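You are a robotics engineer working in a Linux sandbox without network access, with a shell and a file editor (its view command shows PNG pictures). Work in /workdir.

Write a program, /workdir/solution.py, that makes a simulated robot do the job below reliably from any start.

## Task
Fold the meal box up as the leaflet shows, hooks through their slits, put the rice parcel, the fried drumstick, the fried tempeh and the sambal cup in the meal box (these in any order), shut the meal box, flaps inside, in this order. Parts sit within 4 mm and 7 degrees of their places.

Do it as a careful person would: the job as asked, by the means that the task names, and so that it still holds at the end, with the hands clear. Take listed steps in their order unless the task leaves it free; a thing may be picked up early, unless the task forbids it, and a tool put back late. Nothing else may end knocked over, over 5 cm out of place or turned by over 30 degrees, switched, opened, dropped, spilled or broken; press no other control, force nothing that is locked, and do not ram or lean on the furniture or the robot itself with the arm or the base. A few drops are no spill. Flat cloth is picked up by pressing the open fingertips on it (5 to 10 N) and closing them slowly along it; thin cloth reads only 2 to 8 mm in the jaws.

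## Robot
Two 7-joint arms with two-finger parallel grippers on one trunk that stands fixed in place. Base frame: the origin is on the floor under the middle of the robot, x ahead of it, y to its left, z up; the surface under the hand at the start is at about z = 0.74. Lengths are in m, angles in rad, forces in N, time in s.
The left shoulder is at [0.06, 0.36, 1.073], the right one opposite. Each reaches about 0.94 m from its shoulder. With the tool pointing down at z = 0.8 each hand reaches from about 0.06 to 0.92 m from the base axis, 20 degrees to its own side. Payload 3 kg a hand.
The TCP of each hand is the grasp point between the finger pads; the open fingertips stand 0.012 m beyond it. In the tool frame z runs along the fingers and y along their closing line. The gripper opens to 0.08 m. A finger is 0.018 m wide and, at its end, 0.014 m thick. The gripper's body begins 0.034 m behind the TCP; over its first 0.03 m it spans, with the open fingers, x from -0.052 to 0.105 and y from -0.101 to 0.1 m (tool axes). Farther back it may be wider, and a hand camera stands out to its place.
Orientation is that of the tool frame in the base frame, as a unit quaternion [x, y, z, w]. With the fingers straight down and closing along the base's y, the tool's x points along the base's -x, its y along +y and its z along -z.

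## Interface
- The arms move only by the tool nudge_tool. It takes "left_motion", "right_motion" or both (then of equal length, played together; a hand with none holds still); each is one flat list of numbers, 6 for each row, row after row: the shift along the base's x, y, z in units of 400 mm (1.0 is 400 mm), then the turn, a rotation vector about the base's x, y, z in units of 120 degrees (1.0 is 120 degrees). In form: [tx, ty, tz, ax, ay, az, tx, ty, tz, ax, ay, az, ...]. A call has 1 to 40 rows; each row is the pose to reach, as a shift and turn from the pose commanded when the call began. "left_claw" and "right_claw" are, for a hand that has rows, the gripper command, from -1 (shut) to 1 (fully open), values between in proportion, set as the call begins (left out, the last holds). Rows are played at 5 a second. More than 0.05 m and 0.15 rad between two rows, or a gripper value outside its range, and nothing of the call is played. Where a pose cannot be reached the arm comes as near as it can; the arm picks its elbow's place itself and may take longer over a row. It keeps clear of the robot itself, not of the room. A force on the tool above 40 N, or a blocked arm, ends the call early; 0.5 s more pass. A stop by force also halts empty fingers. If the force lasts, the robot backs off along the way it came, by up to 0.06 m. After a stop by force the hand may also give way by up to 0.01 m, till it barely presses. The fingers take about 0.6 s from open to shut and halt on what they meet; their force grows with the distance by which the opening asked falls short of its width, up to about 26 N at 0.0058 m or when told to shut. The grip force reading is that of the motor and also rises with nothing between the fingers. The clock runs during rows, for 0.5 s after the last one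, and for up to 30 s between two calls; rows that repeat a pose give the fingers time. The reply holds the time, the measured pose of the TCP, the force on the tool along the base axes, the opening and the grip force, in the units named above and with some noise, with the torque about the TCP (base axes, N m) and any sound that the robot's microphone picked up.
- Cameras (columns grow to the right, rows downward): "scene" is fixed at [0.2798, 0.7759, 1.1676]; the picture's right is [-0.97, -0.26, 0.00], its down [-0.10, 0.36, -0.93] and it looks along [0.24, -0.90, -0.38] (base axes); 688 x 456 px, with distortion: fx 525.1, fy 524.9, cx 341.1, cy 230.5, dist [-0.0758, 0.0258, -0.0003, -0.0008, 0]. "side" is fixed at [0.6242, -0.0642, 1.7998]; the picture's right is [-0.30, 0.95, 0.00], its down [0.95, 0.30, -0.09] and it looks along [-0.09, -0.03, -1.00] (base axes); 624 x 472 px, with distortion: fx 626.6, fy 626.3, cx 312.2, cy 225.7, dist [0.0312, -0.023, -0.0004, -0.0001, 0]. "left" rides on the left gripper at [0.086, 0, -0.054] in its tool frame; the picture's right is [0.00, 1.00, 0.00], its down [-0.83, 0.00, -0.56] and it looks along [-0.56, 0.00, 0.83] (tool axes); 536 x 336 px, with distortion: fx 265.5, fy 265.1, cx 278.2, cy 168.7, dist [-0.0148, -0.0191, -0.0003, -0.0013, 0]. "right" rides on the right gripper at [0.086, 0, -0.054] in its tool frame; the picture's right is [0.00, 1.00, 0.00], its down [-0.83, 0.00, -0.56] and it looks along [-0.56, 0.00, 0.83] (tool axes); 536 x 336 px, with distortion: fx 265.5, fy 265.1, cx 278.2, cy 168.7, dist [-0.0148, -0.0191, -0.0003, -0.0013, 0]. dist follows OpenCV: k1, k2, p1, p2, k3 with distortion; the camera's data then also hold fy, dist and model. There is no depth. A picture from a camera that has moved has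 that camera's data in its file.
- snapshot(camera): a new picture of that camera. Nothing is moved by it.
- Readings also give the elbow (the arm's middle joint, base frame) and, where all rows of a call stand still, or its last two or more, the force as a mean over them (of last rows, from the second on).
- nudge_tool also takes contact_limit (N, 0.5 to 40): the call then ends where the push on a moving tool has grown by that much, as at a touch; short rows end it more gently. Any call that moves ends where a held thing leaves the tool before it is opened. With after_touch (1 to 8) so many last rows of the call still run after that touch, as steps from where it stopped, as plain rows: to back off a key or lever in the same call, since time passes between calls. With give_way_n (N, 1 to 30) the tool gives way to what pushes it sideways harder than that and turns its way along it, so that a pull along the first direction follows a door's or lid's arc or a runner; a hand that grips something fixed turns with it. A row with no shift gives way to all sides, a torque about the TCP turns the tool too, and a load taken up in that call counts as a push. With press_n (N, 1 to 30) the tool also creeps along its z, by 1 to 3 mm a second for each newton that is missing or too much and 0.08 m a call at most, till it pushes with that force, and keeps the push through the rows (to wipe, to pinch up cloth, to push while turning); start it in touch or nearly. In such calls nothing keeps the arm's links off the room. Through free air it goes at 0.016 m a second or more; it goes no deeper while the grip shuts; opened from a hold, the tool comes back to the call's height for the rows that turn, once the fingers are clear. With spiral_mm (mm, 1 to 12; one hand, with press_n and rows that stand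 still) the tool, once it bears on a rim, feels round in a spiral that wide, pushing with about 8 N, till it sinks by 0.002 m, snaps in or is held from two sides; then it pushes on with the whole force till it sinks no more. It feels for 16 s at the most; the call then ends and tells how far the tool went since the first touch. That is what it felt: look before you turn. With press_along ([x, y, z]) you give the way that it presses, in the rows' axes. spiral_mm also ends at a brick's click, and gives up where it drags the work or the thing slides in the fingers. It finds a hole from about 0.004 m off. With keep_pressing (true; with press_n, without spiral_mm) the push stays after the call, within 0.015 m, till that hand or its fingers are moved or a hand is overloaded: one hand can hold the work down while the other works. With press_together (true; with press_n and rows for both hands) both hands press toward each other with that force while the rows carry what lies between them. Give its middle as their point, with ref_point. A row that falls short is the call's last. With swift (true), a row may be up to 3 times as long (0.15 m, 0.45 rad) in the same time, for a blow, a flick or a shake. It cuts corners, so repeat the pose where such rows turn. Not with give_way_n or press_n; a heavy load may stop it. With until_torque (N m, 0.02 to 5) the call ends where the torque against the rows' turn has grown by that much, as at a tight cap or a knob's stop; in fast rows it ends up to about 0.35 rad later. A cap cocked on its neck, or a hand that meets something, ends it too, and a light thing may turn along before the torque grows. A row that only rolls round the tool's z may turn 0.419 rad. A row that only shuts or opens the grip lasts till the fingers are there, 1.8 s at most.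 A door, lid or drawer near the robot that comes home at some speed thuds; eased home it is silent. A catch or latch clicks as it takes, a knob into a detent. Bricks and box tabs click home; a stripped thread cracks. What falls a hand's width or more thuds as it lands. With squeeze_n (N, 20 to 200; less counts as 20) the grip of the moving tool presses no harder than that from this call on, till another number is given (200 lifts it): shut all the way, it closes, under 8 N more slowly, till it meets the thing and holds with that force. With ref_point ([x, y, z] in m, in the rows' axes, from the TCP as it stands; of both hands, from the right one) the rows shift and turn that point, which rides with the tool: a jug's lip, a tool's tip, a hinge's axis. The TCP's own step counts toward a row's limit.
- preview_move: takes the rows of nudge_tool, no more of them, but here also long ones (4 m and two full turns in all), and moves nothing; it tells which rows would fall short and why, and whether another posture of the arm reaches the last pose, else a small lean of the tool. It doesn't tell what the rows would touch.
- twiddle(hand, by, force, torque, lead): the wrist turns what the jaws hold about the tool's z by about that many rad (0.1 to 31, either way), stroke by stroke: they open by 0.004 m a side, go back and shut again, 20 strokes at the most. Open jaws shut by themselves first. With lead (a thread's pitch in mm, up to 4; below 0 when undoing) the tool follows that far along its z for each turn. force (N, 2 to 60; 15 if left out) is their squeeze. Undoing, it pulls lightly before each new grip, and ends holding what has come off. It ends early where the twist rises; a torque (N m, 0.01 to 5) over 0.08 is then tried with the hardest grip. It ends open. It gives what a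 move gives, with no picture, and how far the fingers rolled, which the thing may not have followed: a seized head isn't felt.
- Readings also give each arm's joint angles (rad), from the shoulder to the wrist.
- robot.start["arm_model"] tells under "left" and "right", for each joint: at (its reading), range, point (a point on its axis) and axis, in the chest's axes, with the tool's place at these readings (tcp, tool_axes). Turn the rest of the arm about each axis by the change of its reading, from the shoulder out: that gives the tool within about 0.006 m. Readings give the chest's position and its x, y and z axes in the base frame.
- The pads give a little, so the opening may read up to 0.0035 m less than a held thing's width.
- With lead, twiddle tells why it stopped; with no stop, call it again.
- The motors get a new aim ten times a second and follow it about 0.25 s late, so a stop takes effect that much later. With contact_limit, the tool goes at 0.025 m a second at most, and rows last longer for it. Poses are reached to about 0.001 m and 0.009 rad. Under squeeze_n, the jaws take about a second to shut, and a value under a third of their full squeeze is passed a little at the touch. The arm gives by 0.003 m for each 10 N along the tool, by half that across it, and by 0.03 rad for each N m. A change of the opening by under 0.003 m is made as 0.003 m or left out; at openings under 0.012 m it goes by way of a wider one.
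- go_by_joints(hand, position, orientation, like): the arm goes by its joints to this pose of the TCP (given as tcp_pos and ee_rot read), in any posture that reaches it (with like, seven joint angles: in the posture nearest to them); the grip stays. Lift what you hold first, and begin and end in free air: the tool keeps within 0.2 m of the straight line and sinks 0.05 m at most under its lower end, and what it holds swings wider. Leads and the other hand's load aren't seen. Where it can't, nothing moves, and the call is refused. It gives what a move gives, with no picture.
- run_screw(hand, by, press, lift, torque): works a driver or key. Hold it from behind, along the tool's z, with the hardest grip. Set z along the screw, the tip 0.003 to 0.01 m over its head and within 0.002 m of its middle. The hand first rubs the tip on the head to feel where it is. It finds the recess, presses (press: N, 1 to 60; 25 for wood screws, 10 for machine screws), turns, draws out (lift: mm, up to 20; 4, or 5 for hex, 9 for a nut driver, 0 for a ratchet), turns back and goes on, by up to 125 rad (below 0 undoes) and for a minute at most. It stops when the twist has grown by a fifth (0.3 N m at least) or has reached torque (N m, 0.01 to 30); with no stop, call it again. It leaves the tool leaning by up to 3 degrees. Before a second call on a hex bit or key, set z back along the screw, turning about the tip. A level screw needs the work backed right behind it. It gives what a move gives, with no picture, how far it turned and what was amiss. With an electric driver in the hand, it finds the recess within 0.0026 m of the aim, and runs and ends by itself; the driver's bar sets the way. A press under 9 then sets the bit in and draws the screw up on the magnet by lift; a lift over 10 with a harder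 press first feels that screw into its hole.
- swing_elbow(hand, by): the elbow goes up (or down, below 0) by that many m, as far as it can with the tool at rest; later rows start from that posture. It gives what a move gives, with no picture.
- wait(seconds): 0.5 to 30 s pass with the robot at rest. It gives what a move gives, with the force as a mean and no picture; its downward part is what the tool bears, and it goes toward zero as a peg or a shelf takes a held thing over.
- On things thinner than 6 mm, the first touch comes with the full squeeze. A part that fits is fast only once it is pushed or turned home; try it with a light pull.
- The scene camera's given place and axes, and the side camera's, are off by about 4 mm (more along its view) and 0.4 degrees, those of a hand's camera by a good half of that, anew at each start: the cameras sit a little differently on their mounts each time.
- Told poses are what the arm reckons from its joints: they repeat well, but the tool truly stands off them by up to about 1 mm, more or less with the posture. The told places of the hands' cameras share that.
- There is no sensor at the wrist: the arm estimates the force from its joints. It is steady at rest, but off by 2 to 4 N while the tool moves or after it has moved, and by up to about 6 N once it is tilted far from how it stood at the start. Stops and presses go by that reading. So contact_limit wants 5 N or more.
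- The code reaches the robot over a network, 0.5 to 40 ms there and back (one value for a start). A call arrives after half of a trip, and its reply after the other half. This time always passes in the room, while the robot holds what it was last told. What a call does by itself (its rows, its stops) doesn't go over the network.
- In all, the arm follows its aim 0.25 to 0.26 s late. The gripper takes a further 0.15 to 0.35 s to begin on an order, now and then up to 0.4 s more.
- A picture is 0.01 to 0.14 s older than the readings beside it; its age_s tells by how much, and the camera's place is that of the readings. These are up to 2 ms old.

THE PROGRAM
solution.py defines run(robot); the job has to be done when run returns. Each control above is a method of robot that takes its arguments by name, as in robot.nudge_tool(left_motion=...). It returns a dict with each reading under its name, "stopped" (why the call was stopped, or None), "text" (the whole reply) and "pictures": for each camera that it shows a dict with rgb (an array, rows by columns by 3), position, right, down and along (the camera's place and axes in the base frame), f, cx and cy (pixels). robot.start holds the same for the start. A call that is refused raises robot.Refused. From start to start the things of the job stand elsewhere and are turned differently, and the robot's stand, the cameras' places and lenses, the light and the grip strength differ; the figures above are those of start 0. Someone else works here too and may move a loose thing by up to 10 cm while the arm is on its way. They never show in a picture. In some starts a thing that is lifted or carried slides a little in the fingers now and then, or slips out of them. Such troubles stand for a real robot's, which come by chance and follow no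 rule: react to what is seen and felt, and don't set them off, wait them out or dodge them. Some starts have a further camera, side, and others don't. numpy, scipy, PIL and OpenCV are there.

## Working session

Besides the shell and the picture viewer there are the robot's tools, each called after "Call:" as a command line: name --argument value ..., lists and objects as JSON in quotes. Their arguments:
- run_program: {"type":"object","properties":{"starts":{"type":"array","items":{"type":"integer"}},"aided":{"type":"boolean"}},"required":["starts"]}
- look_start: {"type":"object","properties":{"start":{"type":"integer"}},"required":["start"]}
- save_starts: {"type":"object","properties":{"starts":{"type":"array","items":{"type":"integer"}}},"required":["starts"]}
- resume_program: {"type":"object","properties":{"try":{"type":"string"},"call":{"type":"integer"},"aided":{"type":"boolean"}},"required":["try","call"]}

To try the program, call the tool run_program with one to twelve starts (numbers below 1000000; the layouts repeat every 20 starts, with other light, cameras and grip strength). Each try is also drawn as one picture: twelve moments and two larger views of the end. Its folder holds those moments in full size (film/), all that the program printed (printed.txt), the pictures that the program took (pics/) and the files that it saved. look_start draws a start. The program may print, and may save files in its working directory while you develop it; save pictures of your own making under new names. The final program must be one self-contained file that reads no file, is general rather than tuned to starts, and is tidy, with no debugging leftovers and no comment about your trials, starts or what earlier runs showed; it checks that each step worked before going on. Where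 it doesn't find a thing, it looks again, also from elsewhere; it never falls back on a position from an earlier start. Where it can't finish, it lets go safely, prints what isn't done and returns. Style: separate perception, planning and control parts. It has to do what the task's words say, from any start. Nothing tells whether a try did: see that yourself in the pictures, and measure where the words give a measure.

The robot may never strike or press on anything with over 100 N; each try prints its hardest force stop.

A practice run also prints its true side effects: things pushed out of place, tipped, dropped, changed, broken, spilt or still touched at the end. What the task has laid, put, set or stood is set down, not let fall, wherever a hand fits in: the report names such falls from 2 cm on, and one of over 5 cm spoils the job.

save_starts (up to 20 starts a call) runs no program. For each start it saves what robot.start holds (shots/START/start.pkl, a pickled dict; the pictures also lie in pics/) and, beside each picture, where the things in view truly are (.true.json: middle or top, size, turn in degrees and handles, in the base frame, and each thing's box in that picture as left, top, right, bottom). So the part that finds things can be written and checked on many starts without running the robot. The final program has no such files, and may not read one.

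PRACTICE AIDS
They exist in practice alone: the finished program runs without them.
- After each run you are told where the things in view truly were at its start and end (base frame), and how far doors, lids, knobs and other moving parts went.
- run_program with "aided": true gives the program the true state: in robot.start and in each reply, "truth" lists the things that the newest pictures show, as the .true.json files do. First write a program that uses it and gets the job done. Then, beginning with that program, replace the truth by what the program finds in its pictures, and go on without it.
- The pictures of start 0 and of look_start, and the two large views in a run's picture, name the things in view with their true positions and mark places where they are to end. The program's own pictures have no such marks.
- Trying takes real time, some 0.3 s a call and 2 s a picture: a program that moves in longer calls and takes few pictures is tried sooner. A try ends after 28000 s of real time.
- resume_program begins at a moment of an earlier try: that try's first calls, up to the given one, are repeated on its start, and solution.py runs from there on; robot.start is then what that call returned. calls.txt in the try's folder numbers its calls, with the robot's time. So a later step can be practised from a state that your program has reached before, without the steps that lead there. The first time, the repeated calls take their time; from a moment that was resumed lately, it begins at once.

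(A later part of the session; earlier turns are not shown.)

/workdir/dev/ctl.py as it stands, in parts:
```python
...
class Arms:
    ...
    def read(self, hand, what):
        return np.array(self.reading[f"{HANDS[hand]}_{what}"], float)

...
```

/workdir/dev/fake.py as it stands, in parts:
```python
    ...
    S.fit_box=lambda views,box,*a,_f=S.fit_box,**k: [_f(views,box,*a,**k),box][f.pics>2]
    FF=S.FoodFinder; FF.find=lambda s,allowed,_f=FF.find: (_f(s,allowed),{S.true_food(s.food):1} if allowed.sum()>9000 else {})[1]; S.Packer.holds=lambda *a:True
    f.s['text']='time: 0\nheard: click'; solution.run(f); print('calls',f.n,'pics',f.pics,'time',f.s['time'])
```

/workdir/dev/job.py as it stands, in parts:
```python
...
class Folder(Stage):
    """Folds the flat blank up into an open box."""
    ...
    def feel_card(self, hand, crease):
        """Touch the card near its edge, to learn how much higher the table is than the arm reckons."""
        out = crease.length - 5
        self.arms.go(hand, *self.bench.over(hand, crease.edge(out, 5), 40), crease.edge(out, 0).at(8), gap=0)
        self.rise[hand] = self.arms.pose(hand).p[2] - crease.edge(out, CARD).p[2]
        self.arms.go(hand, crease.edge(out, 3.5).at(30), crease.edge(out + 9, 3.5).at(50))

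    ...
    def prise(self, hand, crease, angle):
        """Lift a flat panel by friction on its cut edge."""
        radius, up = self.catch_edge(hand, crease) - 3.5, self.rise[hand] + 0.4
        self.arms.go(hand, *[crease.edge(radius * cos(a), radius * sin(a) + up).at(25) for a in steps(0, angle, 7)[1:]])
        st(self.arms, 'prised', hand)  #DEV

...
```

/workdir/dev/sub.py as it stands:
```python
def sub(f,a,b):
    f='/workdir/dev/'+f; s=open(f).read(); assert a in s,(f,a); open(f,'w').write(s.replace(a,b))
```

```bash
cd /workdir && sed -n 1,370p dev/job.py
```

```text
class Bench:
    """The arms and the hands' cameras, and what they have shown of the table and the box."""

    def __init__(self, robot):
        self.robot, self.arms = robot, Arms(robot)
        self.mounts = {hand: Pose() for hand in HANDS}
        self.table = None
        self.box = Box(flat_pose(600, 0, TABLE, 0), dict.fromkeys(PANELS, 0))
        self.doubts = {}
        self.holder = None

    def side_of(self, hand):
        return hand if self.box.frame.yaw > 0 else -hand

    def is_at(self, place, distance, angle):
        offset = place.inverse() @ self.box.frame
        return np.linalg.norm(offset.p) < distance and abs(offset.yaw) < angle

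    def believe(self, box):
        self.box, self.arms.frame = box, box.frame

    def expect(self, angles):
        self.believe(self.box.folded(angles))

    def view(self, hand):
        name = HANDS[hand]
        reply = self.robot.snapshot(camera=name)
        parts = [self.arms.measured(each).apply(part)
                 for each in HANDS for part in hand_blocks(self.arms.gap(each), whole=each != hand)]
        trace_view(self, hand, reply, parts)  #DEV
        return View(hand, reply["pictures"][name], self.mounts, parts)

    def look(self, *hands, within=np.inf, **search):
        """See where the box is, and settle the doubts about its creases."""
        views, before = [self.view(hand) for hand in hands], self.box.frame
        box = locate_box(views, self.box, self.doubts, **search)
        trace_look(self, views, box, self.doubts)  #DEV
        if not box:
            raise Setback("the box is not to be seen")
        self.believe(box)
        self.doubts = {}
        if not self.is_at(before, within, within):
            raise Setback("the box has moved")
        return views

    def over(self, hand, pose, height=110):
        """Waypoints that take a hand up, across and down to pose."""
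        return [self.arms.aim(hand).lifted_to(height), pose.lifted_to(height), pose.at(150)]

    def send_off(self, goals, height, gaps=None):
        if self.holder and self.holder[0] in goals:
            self.holder = None
        self.arms.move({hand: [self.arms.aim(hand).lifted_to(height), goal] for hand, goal in goals.items()}, gaps)
        for hand in goals:
            self.arms.settle(hand)

    def withdraw(self, *hands):
        """Take hands to where they see the box from their own sides."""
        height = 200 if self.box.angles["wall", BACK] < 20 else 260
        self.send_off({hand: lookout(self.side_of(hand), height) for hand in hands}, height - 90)

    def inspect(self, *hands):
        self.withdraw(*hands)
        self.look(*hands)

    def go_high(self, *hands, vantage=VANTAGES[0]):
        """Take hands to where they overlook the whole table."""
        self.send_off({hand: self.arms.frame.inverse() @ survey_pose(hand, vantage) for hand in hands}, 260)

    def survey(self):
        """Search the whole table for the box, from one vantage after another."""
        for vantage in VANTAGES:
            with suppress(Setback):
                self.go_high(*HANDS, vantage=vantage)
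                self.arms.move({hand: [] for hand in HANDS}, dict.fromkeys(HANDS, 80))
                return self.look(*HANDS, reach=320, swing=180)
        raise Setback("the box is nowhere to be seen")

    def let_go(self):
        """Loosen any grip, and draw each hand out along its fingers and up."""
        self.holder = None
        for hand in HANDS:
            with suppress(Setback):
                self.arms.go(hand, gap=max(20, self.arms.gap(hand) + 6))
                out = self.arms.pose(hand) @ Pose((0, 0, -50), speed=80)
                self.arms.go(hand, out, out.lifted_to(230))


class Task:
    """One thing to be achieved: what it is, what to do for it, and how to tell that it is done."""

    def __init__(self, aim, act, is_done, tries=4):
        self.aim, self.act, self.is_done, self.tries = aim, act, is_done, tries

    def achieve(self, bench):
        shaken = False
        for attempt in range(self.tries + 1):
            try:
                if shaken:
                    doubts = bench.doubts
                    bench.survey()
                    if doubts:
                        bench.doubts = doubts
                        bench.inspect(*HANDS)
                    shaken = False
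                if self.is_done():
                    return True
                if attempt < self.tries:
                    trace_task(self, bench, attempt)  #DEV
                    self.act()
            except Setback as setback:
                print(f"Setback in trying to {self.aim}: {setback}")
                log('SETBACK', setback)  #DEV
                bench.let_go()
                shaken = True
        return False


class Stage:
    """A part of the job."""

    def __init__(self, bench):
        self.bench, self.arms = bench, bench.arms

    def angle(self, name):
        return self.bench.box.angles[name]

    def folding(self, aim, name, least, act, *arguments):
        return Task(aim, partial(act, *arguments), lambda: self.angle(name) > least)


class Folder(Stage):
    """Folds the flat blank up into an open box."""

    def __init__(self, bench):
        super().__init__(bench)
        self.place = None
        self.calibrated = False
        self.rise = dict.fromkeys(HANDS, 0.5)

    def tasks(self):
        yield Task("find the blank and the table's edge", self.find_blank, lambda: self.place)
        yield Task("slide the blank to the table's edge", self.slide, lambda: self.bench.is_at(self.place, 9, 4), 9)
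        yield Task("calibrate the cameras", self.calibrate, lambda: self.calibrated)
        for hand, word in HANDS.items():
            yield self.folding(f"fold up the {word} wall", ("side", hand), 86, self.fold_side, hand)
        for hand, word in reversed(HANDS.items()):
            for end, which in ENDS.items():
                yield self.folding(f"fold the {which} {word} hook", ("hook", hand, end), 65, self.fold_hook, hand, end)
            yield self.folding(f"crease the {word} wing", ("wing", hand), 20, self.crease_wing, hand)
            yield self.folding(f"bend the back {word} tab", ("tab", hand, BACK), 45, self.bend_back_tab, hand)
        for end, which in ENDS.items():
            for hand, word in HANDS.items():
                yield self.folding(f"hook in the {which} {word} corner", ("tab", hand, end), 80, self.lock, hand, end)
        yield Task("turn the box round", partial(turn_box, self.bench), partial(is_turned, self.bench))

    def find_blank(self):
        table = Table(self.bench.survey())
        if table.edge:
            self.bench.table, self.place = table, folding_place(table)
            log('goal', table.edge, self.place.p)  #DEV

    def slide(self):
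        """Press on the blank with the open fingers and take it along, slowly, lest it chatter."""
        hand, press, path = plan_slide(self.bench.table, self.bench.box, self.place)
        if len(path) < 2:
            raise Setback("the blank is out of reach")
        self.arms.go(hand, press.shifted(z=150), gap=80)
        self.bench.look(hand, within=15)
        self.arms.go(hand, press.shifted(z=14).at(150), press.at(12))
        self.arms.go(hand, *[(self.arms.frame.inverse() @ place @ press).at(11) for place in path[1:]])
        self.bench.believe(Box(path[-1], self.bench.box.angles))
        self.bench.go_high(hand)
        self.bench.look(*HANDS)

    def calibrate(self):
        """Find how the cameras truly sit on the hands, from how the blank appears in them."""
        views = []
        for hand in HANDS:
            for pose in calibration_poses(hand):
                self.arms.go(hand, pose)
                views += self.bench.look(hand, within=15)
            self.bench.send_off({hand: lookout(hand).shifted(130 * hand)}, 200)
        for _ in range(2):
            self.bench.believe(fit_box(views, self.bench.box, mounts=self.bench.mounts))
        trace_look(self.bench, views, self.bench.box, None)  #DEV
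        self.calibrated = agreement(views, self.bench.box) > 0.5

    def hold(self, hand, y):
        """Pin the blank to the table with the open fingers of one hand."""
        if not self.bench.is_at(self.place, 30, 12):
            self.bench.go_high(*HANDS)
            self.slide()
        if self.bench.holder == (hand, y):
            return
        self.bench.withdraw(-hand)
        pose = holding_pose(hand, y)
        way = self.bench.over(hand, pose.shifted(z=13.5), 25 if self.bench.holder else 110)
        self.arms.go(hand, *way, pose.at(12), gap=80)
        self.bench.holder = (hand, y)
        self.bench.look(-hand, within=10)

    def feel_card(self, hand, crease):
        """Touch the card near its edge, to learn how much higher the table is than the arm reckons."""
        out = crease.length - 5
        self.arms.go(hand, *self.bench.over(hand, crease.edge(out, 5), 40), crease.edge(out, 0).at(8), gap=0)
        self.rise[hand] = self.arms.pose(hand).p[2] - crease.edge(out, CARD).p[2]
        self.arms.go(hand, crease.edge(out, 3.5).at(30), crease.edge(out + 9, 3.5).at(50))

    def catch_edge(self, hand, crease):
        """Press the fingers against a panel's cut edge; returns how far from the crease they met it."""
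        start, end = crease.length + 4, crease.length - 4
        up = aim = self.rise[hand] + 0.4
        for _ in range(4):
            self.arms.go(hand, crease.edge(start, up + 2).at(100), crease.edge(start, up).at(5),
                         crease.edge(start - 3, aim).at(8), crease.edge(end, aim).at(8))
            offset = self.arms.pose(hand).p - crease.edge(0, up).p
            met = offset @ crease.frame.R[:, 0]
            st(self.arms, f'caught up {up:.1f} aim {aim:.1f} du {met - crease.length:.1f}', hand)  #DEV
            if offset[2] < 0.45 and met > end + 1:
                return met
            aim -= np.clip(offset[2], 0.2, 0.8)
        raise Setback("the fingers do not catch the edge of the card")

    def prise(self, hand, crease, angle):
        """Lift a flat panel by friction on its cut edge."""
        radius, up = self.catch_edge(hand, crease) - 3.5, self.rise[hand] + 0.4
        self.arms.go(hand, *[crease.edge(radius * cos(a), radius * sin(a) + up).at(25) for a in steps(0, angle, 7)[1:]])
        st(self.arms, 'prised', hand)  #DEV

    def loosen_wall(self, hand, crease):
        """Bend a wall up so that it springs back to where a finger fits under it."""
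        self.feel_card(hand, crease)
        self.prise(hand, crease, 42)
        if np.linalg.norm(self.arms.pose(hand).p - self.arms.aim(hand).p) < 1.8:
            raise Setback("the wall slipped off the fingers")
        self.arms.go(hand, crease.edge(64, 36).at(100))

    def fold_side(self, hand):
        """Fold a side wall almost flat onto the floor, so that it springs back to upright."""
        name = "side", hand
        crease = Crease(name, 0)
        self.hold(-hand, 40)
        self.bench.doubts = {name: (0, 120)}
        if self.angle(name) < 12:
            self.loosen_wall(hand, crease)
        else:
            self.arms.go(hand, crease.edge(64, 36), gap=0)
        onward = [crease.on_face(46, a).at(100) for a in (105, 120, 135, 150, 160, 164, 167, 168)]
        self.arms.go(hand, *crease.sweep(90), *onward)
        st(self.arms, 'top', hand)  #DEV
        self.arms.wait(0.8)
        self.arms.go(hand, *[crease.on_face(46, a).at(100) for a in (150, 130, 110, 90, 75)], crease.edge(14, 75))
        self.bench.expect({name: 91})
        self.bench.inspect(hand)

    def fold_hook(self, hand, end):
        """Roll a hook right over onto its tab, so that it springs back to square."""
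        name = "hook", hand, end
        crease = Crease(name, 76 * end, 18)
        self.hold(-hand, 0)
        self.bench.doubts = {name: (0, 110)}
        if self.angle(name) < 25:
            self.feel_card(hand, crease)
            shift = self.catch_edge(hand, crease) - crease.length
        else:
            self.arms.go(hand, *self.bench.over(hand, crease.edge(16, 4), 40), gap=0)
            shift = 0
        rise = self.rise[hand]
        way = [crease.edge(8 * cos(a) + shift, 8 * sin(a) + rise).at(10) for a in (15, 30, 45, 60)]
        way += [crease.edge(8 * cos(a) + shift, 8 * sin(a) + rise + 1, 18 * (180 - a) / 120).at(12)
                for a in (75, 90, 105, 120, 135, 150, 160, 168, 176)]
        self.arms.go(hand, *way)
        st(self.arms, 'hook', hand)  #DEV
        self.arms.go(hand, crease.edge(-6, 25, 0).at(60))
        self.bench.expect({name: 89})
        self.bench.inspect(hand)

    def crease_wing(self, hand):
        """Start the fold of a wing of the lid, which hangs over the table's edge."""
        name = "wing", hand
        crease = Crease(name, 185, 15)
        self.hold(-hand, 56)
        self.bench.doubts = {name: (0, 60)}
        self.arms.go(hand, *self.bench.over(hand, crease.edge(34, -8), 90), gap=0)
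        self.arms.go(hand, *[crease.edge(19 * cos(a) + 2.3, 19 * sin(a) - 8).at(12) for a in steps(0, 72, 8)])
        st(self.arms, 'top', hand)  #DEV
        self.arms.go(hand, crease.edge(32, 11).at(60))
        self.bench.expect({name: 34})
        self.bench.inspect(hand)

    def bend_back_tab(self, hand):
        name = "tab", hand, BACK
        crease = Crease(name, 88)
        self.hold(-hand, 56)
        self.bench.doubts = {name: (0, 75)}
        self.arms.go(hand, *self.bench.over(hand, crease.edge(45, 5), 40), gap=0)
        if self.angle(name) < 12:
            self.prise(hand, crease, 84)
        else:
            self.arms.go(hand, *crease.sweep(84))
        self.arms.go(hand, *[crease.on_face(30, a).at(60) for a in (100, 112, 120, 125)])
        st(self.arms, 'tab', hand)  #DEV
        self.arms.go(hand, *[crease.on_face(30, a) for a in (110, 90, 70, 55)], crease.edge(42, 42).at(100))
        self.bench.expect({name: 62})
        self.bench.inspect(hand)

    def lock(self, hand, end):
        """Bring a corner's tab round the side wall till its hook clicks through the slit."""
        first = self.angle(("tab", -hand, end)) < 80
        if end == FRONT:
            self.lock_front_corner(hand, first)
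        elif first:
            self.lock_tipped_corner(hand)
        else:
            self.lock_upright_corner(hand, end)

    def press_home(self, hand, end, approach, pose_at):
        """Push a tab deeper, a millimetre at a time, till its hook clicks."""
        self.arms.clicks = 0
        self.arms.go(hand, *approach)
        for deeper in range(1, 6):
            st(self.arms, f'deeper {deeper - 1}', hand, -hand)  #DEV
            if self.arms.clicks:
                break
            self.arms.go(hand, pose_at(deeper).at(20))
        if self.arms.clicks:
            self.bench.expect({("wall", end): 90, ("tab", hand, end): 89})
            self.bench.doubts["tab", hand, end] = 35, 90

    def lock_front_corner(self, hand, first):
        self.hold(-hand, 56)
        self.bench.doubts = {("wall", FRONT): (0, 95), ("tab", hand, FRONT): (0, 90)}
        slack = -0.7 if first else 3
        if first:
            self.arms.go(hand, Pose((120 * hand, -110, 130), hand_axes(90)))
            if self.angle(("wall", FRONT)) < 12:
                self.loosen_wall(hand, Crease(("wall", FRONT), 40 * hand, 0, 1))
            crease = Crease(("wall", FRONT), 87.3 * hand, -10, 1)
            self.arms.go(hand, crease.edge(62, 36).at(60), *crease.sweep(88), gap=60)
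        else:
            self.bench.doubts["tab", -hand, FRONT] = 35, 90
            self.arms.go(hand, *self.bench.over(hand, corner_pose(hand, 0, slack).shifted(y=-12)), gap=60)
        approach = [corner_pose(hand, a, slack).at(40) for a in (0, 15, 30, 45, 60, 70, 78, 84, 90)]
        self.press_home(hand, FRONT, approach, partial(corner_pose, hand, 90, slack))
        self.arms.go(hand, corner_pose(hand, 90, slack).shifted(15 * hand, -15).at(50))
        self.bench.inspect(*HANDS)

    def lock_tipped_corner(self, hand):
        """Roll the box onto its back wall with the other hand, and press the tab home while it lies so."""
        grip = tipping_pose(-hand, 0)
        self.bench.withdraw(*HANDS)
        self.bench.doubts = {("wall", BACK): (0, 95), ("tab", hand, BACK): (35, 90), "lid": (-5, 5)}
        self.arms.go(-hand, grip.lifted_to(130), grip.shifted(z=35), grip.at(50), gap=30)
        self.arms.pinch(-hand)
        self.arms.go(-hand, *[tipping_pose(-hand, a).at(100) for a in steps(0, 91.5, 6)])
        st(self.arms, 'tipped', -hand)  #DEV
        try:
            self.arms.go(hand, *self.bench.over(hand, tipped_tab_pose(hand, -35)), gap=80)
            self.press_home(hand, BACK, [tipped_tab_pose(hand, 0).at(30)], partial(tipped_tab_pose, hand))
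        finally:
            self.arms.go(hand, self.arms.aim(hand).shifted(35 * hand).at(100), lookout(hand))
            self.arms.go(-hand, *[tipping_pose(-hand, a).at(100) for a in steps(90, 0, 6)])
        self.arms.go(-hand, gap=20)
        self.arms.go(-hand, grip.shifted(y=-15, z=30).at(100), grip.shifted(-80 * hand, -15, 60), lookout(-hand))
        self.bench.inspect(*HANDS)

    def lock_upright_corner(self, hand, end):
        """Press a tab home while the other hand holds the box by its front wall."""
```

```bash
cd /workdir && sed -n 371,650p dev/job.py; cat dev/L dev/sub.py dev/util.py dev/vt.py
```

```text
        grip = Pose((-45 * hand, -58, 54), hand_axes(outward(-hand), 12))
        way = [lookout(-hand), grip.shifted(-110 * hand, -15, 70), grip.shifted(0, -15, 50), grip.shifted(z=25).at(150)]
        self.bench.withdraw(*HANDS)
        self.arms.go(-hand, *way, grip.at(100), gap=30)
        self.arms.pinch(-hand)
        self.bench.look(hand, within=15)
        self.bench.doubts = {("tab", side, each): (35, 90) for side in HANDS for each in ENDS}
        self.arms.go(hand, *self.bench.over(hand, upright_tab_pose(hand, end, -35)), gap=20)
        self.press_home(hand, end, [upright_tab_pose(hand, end, 0).at(30)], partial(upright_tab_pose, hand, end))
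        self.arms.go(hand, upright_tab_pose(hand, end, -40).at(100), lookout(hand))
        self.arms.go(-hand, gap=20)
        self.arms.go(-hand, *reversed(way))
        self.bench.inspect(*HANDS)


def is_turned(bench):
    return bench.is_at(packing_place(bench.table, bench.box.frame), 35, 10)


def turn_box(bench):
    """Take the box by a side wall and set it with its lid away, so that the forearms need not pass over that."""
    arms, frame = bench.arms, bench.box.frame
    goal = packing_place(bench.table, frame)
    hand = LEFT if frame.p[1] > 0 else RIGHT
    swing = wrap(goal.yaw - frame.yaw - 90 * hand) + 90 * hand
    grip = Pose((87.5 * bench.side_of(hand), -18, 59), hand_axes(-90))
    bench.go_high(-hand)
    arms.go(hand, grip.shifted(80 * bench.side_of(hand), -15, 100), grip.shifted(z=30), grip.at(80), gap=20)
    arms.pinch(hand)
    shift = frame.inverse().apply(goal.p)
    way = [flat_pose(*shift[:2] * t, 2, swing * t) @ grip for t in steps(0, 1, 8 / max(abs(swing), 40))]
    arms.go(hand, *way, way[-1].shifted(z=-2))
    bench.believe(Box(goal, bench.box.angles))
    arms.go(hand, gap=20)
    arms.go(hand, grip.shifted(z=30).at(100), grip.shifted(0, -20, 60), Pose((-200 * hand, -40, 160), grip.R))
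    bench.inspect(*HANDS)


class Packer(Stage):
    """Puts the foods in the open box."""

    def __init__(self, bench):
        super().__init__(bench)
        self.packed = {}

    def tasks(self):
        for food in SPOTS:
            yield Task(f"put the {food.name} in the box", partial(self.pack, food), partial(self.packed.get, food), 5)

    def pack(self, food):
        if not is_turned(self.bench):
            turn_box(self.bench)
        hand, grip = self.approach(food)
        asked = self.grasp(hand, food, grip)
        try:
            self.put_in(hand, food, asked)
        except Setback as setback:
            print(f"Setback in carrying the {food.name}: {setback}")
            log('SETBACK', setback)  #DEV
            if self.holds(hand, asked) and food not in self.packed:
                self.put_back(hand, food, grip)
        self.take_stock(hand, food)

    def search(self, food):
        """Look over the table for a food, from one vantage after another."""
        around_box = (MAP_X[:, None] > self.bench.table.edge) & ~cells_near(self.bench.box.frame.p, 100)
        for vantage in VANTAGES:
            self.bench.go_high(*HANDS, vantage=vantage)
            ratings = {}
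            for view in self.bench.look(*HANDS):
                ratings |= FoodFinder(view, food).find(around_box & cells_near((60, 360 * view.hand), 800))
            if ratings:
                return best_rated(ratings)
        raise Setback(f"the {food.name} is nowhere to be seen")

    def approach(self, food):
        """Come down over a food, looking again on the way; returns the hand and its grip in the base frame."""
        pose = self.search(food)
        hand = LEFT if pose.p[1] > self.bench.box.frame.p[1] else RIGHT
        grip, height, travel = plan_grip(hand, food, pose), 150, 230
        for _ in range(6):
            hover = self.arms.frame.inverse() @ grip.shifted(z=height)
            self.arms.go(hand, *self.bench.over(hand, hover, travel), gap=80)
            self.arms.settle(hand)
            pose = best_rated(FoodFinder(self.bench.view(hand), food).find(cells_near(pose.p, 140)))
            if not pose:
                break
            before, grip = grip, plan_grip(hand, food, pose)
            still = np.linalg.norm(grip.p - before.p) < height / 10
            if still and height < 100:
                return hand, grip
            height, travel = (60, 0) if still else (150, 150)
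        raise Setback(f"the {food.name} is not where it was seen")

    def holds(self, hand, asked):
        return self.arms.gap(hand) > asked + 0.6

    def grasp(self, hand, food, grip):
        """Close gently on a food; returns the opening that was asked for, which the food keeps the fingers from."""
        grip = self.arms.frame.inverse() @ grip
        self.arms.go(hand, grip.shifted(z=50), grip.shifted(z=26).at(100), gap=food.width + 22)
        self.arms.go(hand, grip.at(25), contact_limit=7)
        if self.arms.pose(hand).p[2] > grip.p[2] + 3:
            raise Setback("the fingers have come down on something")
        for asked in food.width - vec(4.5, 7.5, 10.5):
            self.arms.go(hand, gap=asked)
            log('grasp', asked, self.arms.gap(hand), self.arms.read(hand, 'grasp_force'))  #DEV
            if self.holds(hand, asked + 0.6):
                return asked
        raise Setback(f"the fingers have missed the {food.name}")

    def put_in(self, hand, food, asked):
        held = food_grip(food).inverse()
        ahead = plan_spot(food, held, self.packed).shifted(y=-18, z=66)
        beside = ahead.shifted(230 * self.bench.side_of(hand) - ahead.p[0])
        self.arms.go(hand, self.arms.aim(hand).shifted(z=40).at(100), beside, ahead, carrying=True)
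        finder, tool = FoodFinder(*self.bench.look(hand), food), self.arms.measured(hand)
        seen = finder.refine(tool @ held)
        trace_held(self, finder, hand, tool @ held, seen)  #DEV
        spot = plan_spot(food, held, self.packed)
        log('spot', spot.p, round(spot.yaw + 90))  #DEV
        self.arms.go(hand, spot.shifted(y=-18, z=66), spot.shifted(z=66).at(80), carrying=True)
        self.arms.go(hand, spot.at(25), contact_limit=7, carrying=True)
        st(self.arms, f'down {self.arms.pose(hand).p[2] - spot.p[2]:.1f} gap {self.arms.gap(hand):.1f}', hand)  #DEV
        if not self.holds(hand, asked):
            raise Setback("it has slipped out")
        if self.arms.pose(hand).p[2] > spot.p[2] + 14:
            raise Setback("something is in its way")
        self.arms.go(hand, gap=food.width + 5)
        self.packed[food] = spot @ held
        self.arms.go(hand, spot.shifted(z=60).at(80))
        if food in SHOVES:
            self.shove(hand, food)

    def put_back(self, hand, food, grip):
        grip, above = self.arms.frame.inverse() @ grip, self.arms.aim(hand).lifted_to(92)
        ahead = above.shifted(y=-15)
        beside = ahead.shifted(230 * self.bench.side_of(hand) - ahead.p[0])
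        self.arms.go(hand, above.at(80), ahead, beside, grip.shifted(z=40), grip.shifted(z=15).at(80))
        self.arms.go(hand, grip.at(25), contact_limit=7)
        self.arms.go(hand, gap=food.width + 15)

    def shove(self, hand, food):
        """Push a food toward the side wall with the shut fingers."""
        first, last, y = SHOVES[food]
        start, end = (Pose((x, y, 17 + TIP), hand_axes(-90, 8 * (y > 0))) for x in (first, last))
        self.arms.go(hand, start.shifted(z=57), gap=0)
        self.arms.go(hand, start.shifted(z=20).at(80))
        self.arms.go(hand, start.at(25), end.at(20), contact_limit=7)
        st(self.arms, 'shoved', hand)  #DEV
        reached, sense = self.arms.aim(hand), np.sign(last - first)
        self.packed[food] = self.packed[food].shifted(sense * max(abs(reached.p[0] - first) - 4, 0))
        self.arms.go(hand, reached.shifted(-3 * sense), reached.shifted(-3 * sense, 0, 57).at(80))

    def take_stock(self, hand, newest):
        """Look into the box from above, to see what lies where."""
        pose = Pose((0, 10, 185), hand_axes(-90, -12))
        self.arms.go(hand, self.arms.aim(hand).shifted(y=-10).lifted_to(190), pose.shifted(y=-25, z=5), pose, gap=80)
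        view, = self.bench.look(hand)
        frame = self.bench.box.frame
        cells = frame.inverse().apply(np.stack(np.broadcast_arrays(MAP_X[:, None], MAP_Y, TABLE), axis=-1))
        inside = (np.abs(cells[..., 0]) < 76) & (np.abs(cells[..., 1]) < 46)
        for food in {**self.packed, newest: None}:
            if food in self.packed:
                allowed = inside & cells_near(frame.apply(self.packed[food].p), 20)
            else:
                allowed = inside & ~np.any([cells_near(frame.apply(each.p), 35) for each in self.packed.values()], axis=0)
            seen = best_rated(FoodFinder(view, food).find(allowed))
            if seen:
                self.packed[food] = frame.inverse() @ seen
        trace_stock(self)  #DEV


class Closer(Stage):
    """Shuts the lid with its three flaps inside."""

    def tasks(self):
        yield self.folding("crease the tuck flap", "tuck", 22, self.crease_tuck_flap)
        yield self.folding("bend the lid forward", "lid", 25, self.bend_lid)
        yield Task("shut the lid with its flaps inside", self.shut, self.is_shut, 1)

    def lid(self):
        """How far the lid leans forward of upright."""
        return self.angle(("wall", BACK)) + self.angle("lid") - 90

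    def is_shut(self):
        return self.lid() > 85 and all(self.angle(name) > 70 for name in ("tuck", ("wing", LEFT), ("wing", RIGHT)))

    def crease_tuck_flap(self):
        """Pinch the flap and roll it forward, with the farther hand, whose wrist has more room for that."""
        if not is_turned(self.bench):
            turn_box(self.bench)
        self.bench.doubts = {"lid": (-10, 20)}
        self.bench.inspect(*HANDS)
        hand = RIGHT if self.bench.box.frame.p[1] > 20 else LEFT
        way = [tuck_grip_pose(-hand, self.lid(), a) for a in steps(self.angle("tuck"), 90, 8)]
        self.bench.doubts = {"lid": (-10, 30), "tuck": (0, 60)}
        self.arms.go(hand, way[0].shifted(z=50), way[0].at(100), gap=30)
        self.arms.pinch(hand)
        self.arms.go(hand, *way)
        st(self.arms, 'rolled', hand)  #DEV
        self.arms.go(hand, *[tuck_grip_pose(-hand, self.lid(), a) for a in steps(82, 40, 8)])
        self.arms.go(hand, gap=30)
        self.arms.go(hand, self.arms.aim(hand) @ Pose((0, 0, -45)), lookout(-hand))
        self.bench.expect({"tuck": 35})
        self.bench.inspect(*HANDS)

    def bend_lid(self):
        """Push the lid well forward, so that it springs back to where both hands can take its wings."""
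        way = [lid_push_pose(-LEFT, lid, 106).at(70) for lid in steps(-6, 66, 7)]
        self.bench.withdraw(*HANDS)
        self.bench.doubts = {"lid": (0, 50), "tuck": (15, 60)}
        self.arms.go(LEFT, way[0].shifted(z=65), *way, gap=0)
        st(self.arms, 'lid bent', LEFT)  #DEV
        self.arms.go(LEFT, *[pose.at(150) for pose in way[:3:-1]], way[4].shifted(z=65), lookout(-LEFT))
        self.bench.expect({"lid": 32})
        self.bench.inspect(*HANDS)

    def shut(self):
        self.bench.withdraw(*HANDS)
        flaps = dict.fromkeys(("tuck", ("wing", LEFT), ("wing", RIGHT)), 90)
        self.bench.doubts = {"lid": (20, 95), **dict.fromkeys(flaps, (0, 90))}
        self.lower_wings(self.lid())
        self.tuck_in(RIGHT)
        self.bench.expect({"lid": 90, **flaps})
        self.bench.inspect(*HANDS)

    def lower_wings(self, lid):
        """Squeeze both wings in, and swing the lid down till they are between the side walls."""
        def both(*stages, speed, gap=None):
            self.arms.move({hand: [wing_pose(-hand, *stage).at(speed) for stage in stages] for hand in HANDS},
                           None if gap is None else dict.fromkeys(HANDS, gap))
            st(self.arms, f'wings {self.arms.gap(1):.1f} {self.arms.gap(-1):.1f}', 1, -1)  #DEV
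        both((lid, -45, 4, 24), speed=FAST, gap=0)
        both((lid, -25, 4, 24), speed=30, gap=24)
        both((lid, -16, 4, 24), (lid, -11, 10, 24), (lid, -4, 13, 24), (lid, 1, 13, 24), (lid, 5.5, 15, 24), speed=20)
        both(*[(lid + max(38 - lid, 0) * t, 5.5, 15 - 2.6 * t, 24 + 26 * t) for t in steps(0, 1, 0.25)], speed=50)
        both(*[(angle, 5.5, 12.4, 50) for angle in steps(44, 61, 6)], speed=40)

    def leave_wing(self, hand):
        self.arms.go(hand, self.arms.aim(hand).shifted(-55 * hand).at(60))

    def tuck_in(self, hand):
        """Take the lid over from the wings with one hand, and steer its flap in while the other backs the box."""
        def steer(*stages, speed=30):
            self.arms.go(hand, *[tucking_pose(-hand, *stage).at(speed) for stage in stages])
            st(self.arms, f'tuck {stages[-1]}', hand)  #DEV
        start, behind = tucking_pose(-hand, 60, -86, 105), backing_pose(hand, 12)
        round_box = [behind.shifted(190 * hand, 0, 130), behind.shifted(150 * hand, 0, 40)]
        self.arms.go(-hand, *[wing_pose(hand, 61, 5.5 - 2 * t, 12.4 + 4.4 * t, 50, 30 * t) for t in steps(0, 1, 0.25)])
        self.leave_wing(hand)
        self.arms.go(hand, *self.bench.over(hand, start.shifted(z=12), 165), start.at(30), gap=74)
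        st(self.arms, 'on lid', hand)  #DEV
        self.leave_wing(-hand)
        steer((68, -92, 87))
        self.arms.go(-hand, *round_box, behind, backing_pose(hand, 0).at(30), gap=0)
        steer((68, -74, 87), (68, -71, 80))
        steer((68, -64.5, 72.5), (68, -56, 67), (68, -49, 65))
        steer((73, -50.5, 63), (77, -53, 62), (79, -55, 62))
        steer((80, -64, 62))
        self.arms.go(-hand, behind.at(60), *reversed(round_box))
        steer((85, -64, 62), (88, -64, 62))
        steer((90, -64, 61), (91.5, -64, 60), speed=10)


def run(robot):
    bench = Bench(robot)
    tasks = [task for stage in (Folder, Packer, Closer) for task in stage(bench).tasks()]
    tasks = trace_start(bench, tasks)  #DEV
    while tasks and tasks[0].achieve(bench):
        tasks.pop(0)
    if tasks:
        bench.let_go()
        print("Not done:", "; ".join(task.aim for task in tasks))
    else:
        print("The meal box is folded, filled and shut.")
    trace_end(bench)  #DEV
#!/bin/bash
date; for d in $(ls -d /workdir/runs/* | tail -${1:-1}); do echo == $d; cat $d/log.txt; done
def sub(f,a,b):
    f='/workdir/dev/'+f; s=open(f).read(); assert a in s,(f,a); open(f,'w').write(s.replace(a,b))
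import json,glob,numpy as np,cv2,os,sys
from PIL import Image
def load(f):
    d=json.load(open(f[:-4]+'.json')); d={k:(np.array(v,float) if isinstance(v,list) else v) for k,v in d.items()}
    d['rgb']=np.array(Image.open(f).convert('RGB')); return d
def project(p,P):
    P=np.asarray(P,float)-p['position']
    z=P@p['along']; x=P@p['right']/z; y=P@p['down']/z
    k1,k2,p1,p2,k3=p.get('dist',np.zeros(5)); r2=x*x+y*y; k=1+k1*r2+k2*r2**2+k3*r2**3
    u=x*k+2*p1*x*y+p2*(r2+2*x*x); v=y*k+p1*(r2+2*y*y)+2*p2*x*y
    bad=(z<=0.005)|(r2>2.2)
    return np.stack([np.where(bad,-1e4,u*p['f']+p['cx']),np.where(bad,-1e4,v*p.get('fy',p['f'])+p['cy'])],-1)
def montage(fs,out='tmp/a.png',cols=3,scale=1,crop=None):
    ims=[np.array(Image.open(f).convert('RGB')) if isinstance(f,str) else f for f in fs]
    if crop: ims=[i[crop[1]:crop[3],crop[0]:crop[2]] for i in ims]
    ims=[cv2.resize(i,None,fx=scale,fy=scale,interpolation=cv2.INTER_CUBIC if scale>=1 else cv2.INTER_AREA) for i in ims]
    h=max(i.shape[0] for i in ims);w=max(i.shape[1] for i in ims);cols=min(cols,len(ims))
    M=np.zeros((h*((len(ims)+cols-1)//cols),w*cols,3),np.uint8)
    for k,i in enumerate(ims):
        if isinstance(fs[k],str): cv2.putText(i,os.path.basename(fs[k])[:-4],(3,14),0,0.5,(255,255,0),1)
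        M[h*(k//cols):h*(k//cols)+i.shape[0],w*(k%cols):w*(k%cols)+i.shape[1]]=i
    Image.fromarray(M).save(out)
def lastrun(k=1): return sorted(glob.glob('/workdir/runs/*'),key=lambda f:int(os.path.basename(f).split('_')[0]))[-k]
import time,pickle
for f in('geo','see','plan','util'): exec(compile(open(f'/workdir/dev/{f}.py').read(),f'/workdir/dev/{f}.py','exec'))
np.set_printoptions(precision=1,suppress=True,linewidth=200)
CAM=Pose((86,0,-54),np.column_stack([(0,1,0),(-.829,0,-.559),(-.559,0,.829)]))
FLAT={n:0 for n in PANELS}
def mkview(p,hand,mounts,gap=80):
    told=Pose(1000*np.array(p['position']),np.column_stack([p[a] for a in('right','down','along')])); tcp=told@CAM.inverse()
    return View(hand,p,mounts,[tcp.apply(b) for b in hand_blocks(gap,False)])
def draw(v,box,s=2,crop=True):
    im=cv2.resize(np.clip(v.rgb*(0.6+0.6*v.clear[...,None]),0,255).astype('u1'),None,fx=s,fy=s,interpolation=cv2.INTER_CUBIC); e=Edges(v,box)
    for p,k in zip(e.pixel,e.support()): cv2.circle(im,tuple(np.round(((p+.5)*s-.5)*16).astype(int).tolist()),14,(0,255,0) if k>0 else (255,0,0),-1,cv2.LINE_AA,4)
    if crop and len(e.pixel):
        lo=np.maximum(0,(e.pixel.min(0)-25)*s).astype(int); hi=((e.pixel.max(0)+25)*s).astype(int); im=im[lo[1]:hi[1],lo[0]:hi[0]]
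    return im
mkp=lambda t:Pose(t[0],np.array(t[1]))
def runpics(d): return {tuple(np.round(json.load(open(f))['position'],3)):f[:-5]+'.png' for f in glob.glob(d+'/pics/*t.json') if 'true' not in f}
def handpics(d): return [f for f in sorted(glob.glob(d+'/pics/*t.png'),key=lambda f:int(os.path.basename(f).split('_')[0])) if not os.path.basename(f).startswith('000')]
def review(f,v,M):
    parts=[mkp(p).apply(b) for h,(p,g) in v['arms'].items() for b in hand_blocks(g,h!=v['hand'])]
    p=load(f); assert np.abs(p['position']-v['pos']).max()<1e-3,(f,v['t']); return View(v['hand'],p,M,parts)
def looks(d): return [eval(l) for l in open(d+'/looks.txt')]
def mkbox(b): return b and Box(flat_pose(*b[0],b[1]),b[2])
```

```bash
cd /workdir && python3 - <<'E'
exec(open('dev/sub.py').read())
sub('fake.py',"    FF=S.FoodFinder;","    S.agreement=lambda v,b,_f=S.agreement: _f(v,b) if f.pics<=2 else 1\n    FF=S.FoodFinder;")
E
python3 dev/mk.py && time python3 dev/fake.py 10 2>&1 | tail -30; grep -c . tmp/log.txt; grep -E '^==|SETB' tmp/log.txt
```

```text
Setback in trying to fold up the left wall: the fingers do not catch the edge of the card
Setback in trying to fold up the left wall: the fingers do not catch the edge of the card
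Setback in trying to fold up the left wall: the fingers do not catch the edge of the card
Setback in trying to fold up the left wall: the fingers do not catch the edge of the card
Not done: fold up the left wall; fold up the right wall; fold the front right hook; fold the back right hook; crease the right wing; bend the back right tab; fold the front left hook; fold the back left hook; crease the left wing; bend the back left tab; hook in the front left corner; hook in the front right corner; hook in the back left corner; hook in the back right corner; turn the box round; put the rice parcel in the box; put the fried drumstick in the box; put the fried tempeh in the box; put the sambal cup in the box; crease the tuck flap; bend the lid forward; shut the lid with its flaps inside
calls 83 pics 35 time 193.6
137
== 0 find the blank and the table's edge 0.5
== 1 slide the blank to the table's edge 3.3
== 2 calibrate the cameras 39.0
== 3 fold up the left wall 69.2
SETBACK the fingers do not catch the edge of the card
== 3 fold up the left wall RETRY 100.1
SETBACK the fingers do not catch the edge of the card
== 3 fold up the left wall RETRY 129.8
SETBACK the fingers do not catch the edge of the card
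== 3 fold up the left wall RETRY 159.5
SETBACK the fingers do not catch the edge of the card
real	0m7.074s
user	0m7.042s
sys	0m0.217s
```

```bash
cd /workdir && python3 - <<'E'
exec(open('dev/sub.py').read())
sub('fake.py',"    FF=S.FoodFinder;","    S.Folder.catch_edge=lambda s,h,c: c.length; S.Folder.loosen_wall=lambda s,h,c:(s.feel_card(h,c),s.prise(h,c,42))\n    FF=S.FoodFinder;")
E
time python3 dev/fake.py 10 2>&1 | tail -30; grep -c . tmp/log.txt; grep -E '^==|SETB' tmp/log.txt
```

```text
The meal box is folded, filled and shut.
calls 210 pics 75 time 467.3
376
== 0 find the blank and the table's edge 0.5
== 1 slide the blank to the table's edge 3.3
== 2 calibrate the cameras 39.0
== 3 fold up the left wall 69.2
== 4 fold up the right wall 89.0
== 5 fold the front right hook 108.6
== 6 fold the back right hook 122.5
== 7 crease the right wing 133.2
== 8 bend the back right tab 147.0
== 9 fold the front left hook 156.5
== 10 fold the back left hook 172.6
== 11 crease the left wing 183.3
== 12 bend the back left tab 197.1
== 13 hook in the front left corner 206.6
== 14 hook in the front right corner 227.2
== 15 hook in the back left corner 243.6
== 16 hook in the back right corner 270.1
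== 17 turn the box round 284.0
== 18 put the rice parcel in the box 304.1
== 19 put the fried drumstick in the box 333.5
== 20 put the fried tempeh in the box 361.7
== 21 put the sambal cup in the box 384.3
== 22 crease the tuck flap 407.9
== 23 bend the lid forward 422.5
== 24 shut the lid with its flaps inside 432.3
real	0m28.456s
user	0m28.039s
sys	0m0.448s
```

Call:
run_program --starts '[2]' --aided true

```text
start 2: the program ran to its end; ended at 774 s after 402 calls; force stops 0; side effects: none; picture: runs/046_start2/film.png
truly, at the start (base frame, m): meal box middle [0.573, -0.093, 0.741], turned -97.0 degrees; rice parcel middle [0.581, -0.472, 0.76], turned 44.0 degrees; meal box inside top [0.573, -0.093, 0.741], turned -97.0 degrees; fried drumstick middle [0.711, 0.249, 0.759], turned 64.0 degrees; fried tempeh middle [0.797, 0.216, 0.753], turned 50.0 degrees; sambal cup middle [0.652, -0.536, 0.757], turned 48.0 degrees; meal box back right hook middle [0.632, -0.237, 0.741], turned to 0.0 degrees (shut 90.0, open 0.0); meal box right wall middle [0.558, -0.21, 0.741], turned to 0.0 degrees (shut 90.0, open 0.0); meal box back right corner tab middle [0.644, -0.212, 0.741], turned to 0.0 degrees (shut 90.0, open 0.0); pink tray middle [0.611, -0.499, 0.746], turned 48.0 degrees; meal box front right hook middle [0.481, -0.218, 0.741], turned to 0.0 degrees (shut 90.0, open 0.0); meal box left wall middle [0.588, 0.023, 0.741], turned to 0.0 degrees (shut 90.0, open 0.0); meal box front left hook middle [0.515, 0.051, 0.741], turned to 0.0 degrees (shut 90.0, open 0.0); meal box back left hook middle [0.666, 0.031, 0.741], turned to 0.0 degrees (shut 90.0, open 0.0); meal box front left corner tab middle [0.503, 0.026, 0.741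], turned to 0.0 degrees (shut 90.0, open 0.0); meal box front right corner tab middle [0.475, -0.19, 0.741], turned to 0.0 degrees (shut 90.0, open 0.0)
truly, at the end (base frame, m): meal box middle [0.543, -0.099, 0.741], turned -90.0 degrees; rice parcel middle [0.559, -0.14, 0.757], turned 81.0 degrees; meal box inside top [0.543, -0.099, 0.741], turned -90.0 degrees; fried drumstick middle [0.714, 0.25, 0.759], turned 56.0 degrees; fried tempeh middle [0.797, 0.216, 0.753], turned 50.0 degrees; sambal cup middle [0.652, -0.536, 0.757], turned 48.0 degrees; meal box tuck flap middle [0.602, -0.099, 0.926], turned to -0.0 degrees (shut 90.0, open 0.0); meal box right lid wing middle [0.596, -0.193, 0.855], turned to 33.2 degrees (shut 90.0, open 0.0)
truly, parts that move: meal box back right hook turns from 90 (shut) to 0 (open) degrees: 0 at the start, -0.2 to 172 on the way, 88.1 at the end; meal box right wall turns from 90 (shut) to 0 (open) degrees: 0 at the start, 0 to 167.5 on the way, 89.8 at the end; meal box back right corner tab turns from 90 (shut) to 0 (open) degrees: 0 at the start, -0.1 to 123.1 on the way, 90.3 at the end; meal box front right hook turns from 90 (shut) to 0 (open) degrees: 0 at the start, 0 to 172 on the way, 88.4 at the end; meal box left wall turns from 90 (shut) to 0 (open) degrees: 0 at the start, 0 to 168.4 on the way, 91.2 at the end; meal box front left hook turns from 90 (shut) to 0 (open) degrees: 0 at the start, -0.1 to 172 on the way, 88 at the end; meal box back left hook turns from 90 (shut) to 0 (open) degrees: 0 at the start, -0.3 to 172 on the way, 88.3 at the end; meal box front left corner tab turns from 90 (shut) to 0 (open) degrees: 0 at the start, -0.2 to 88.5 on the way, 88 at the end
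Setback in trying to crease the left wing: the box is not to be seen
Setback in trying to turn the box round: the box is not to be seen
Setback in carrying the rice parcel: the box is not to be seen
Setback in trying to put the rice parcel in the box: the box is not to be seen
Setback in carrying the fried drumstick: the box is not to be seen
Setback in carrying the fried drumstick: the box is not to be seen
Setback in carrying the fried drumstick: the box is not to be seen
Setback in carrying the fried drumstick: the box is not to be seen
Setback in carrying the fried drumstick: the box is not to be seen
Setback in trying to put the fried drumstick in the box: the box is not to be seen
Not done: put the fried drumstick in the box; put the fried tempeh in the box; put the sambal cup in the box; crease the tuck flap; bend the lid forward; shut the lid with its flaps inside
```

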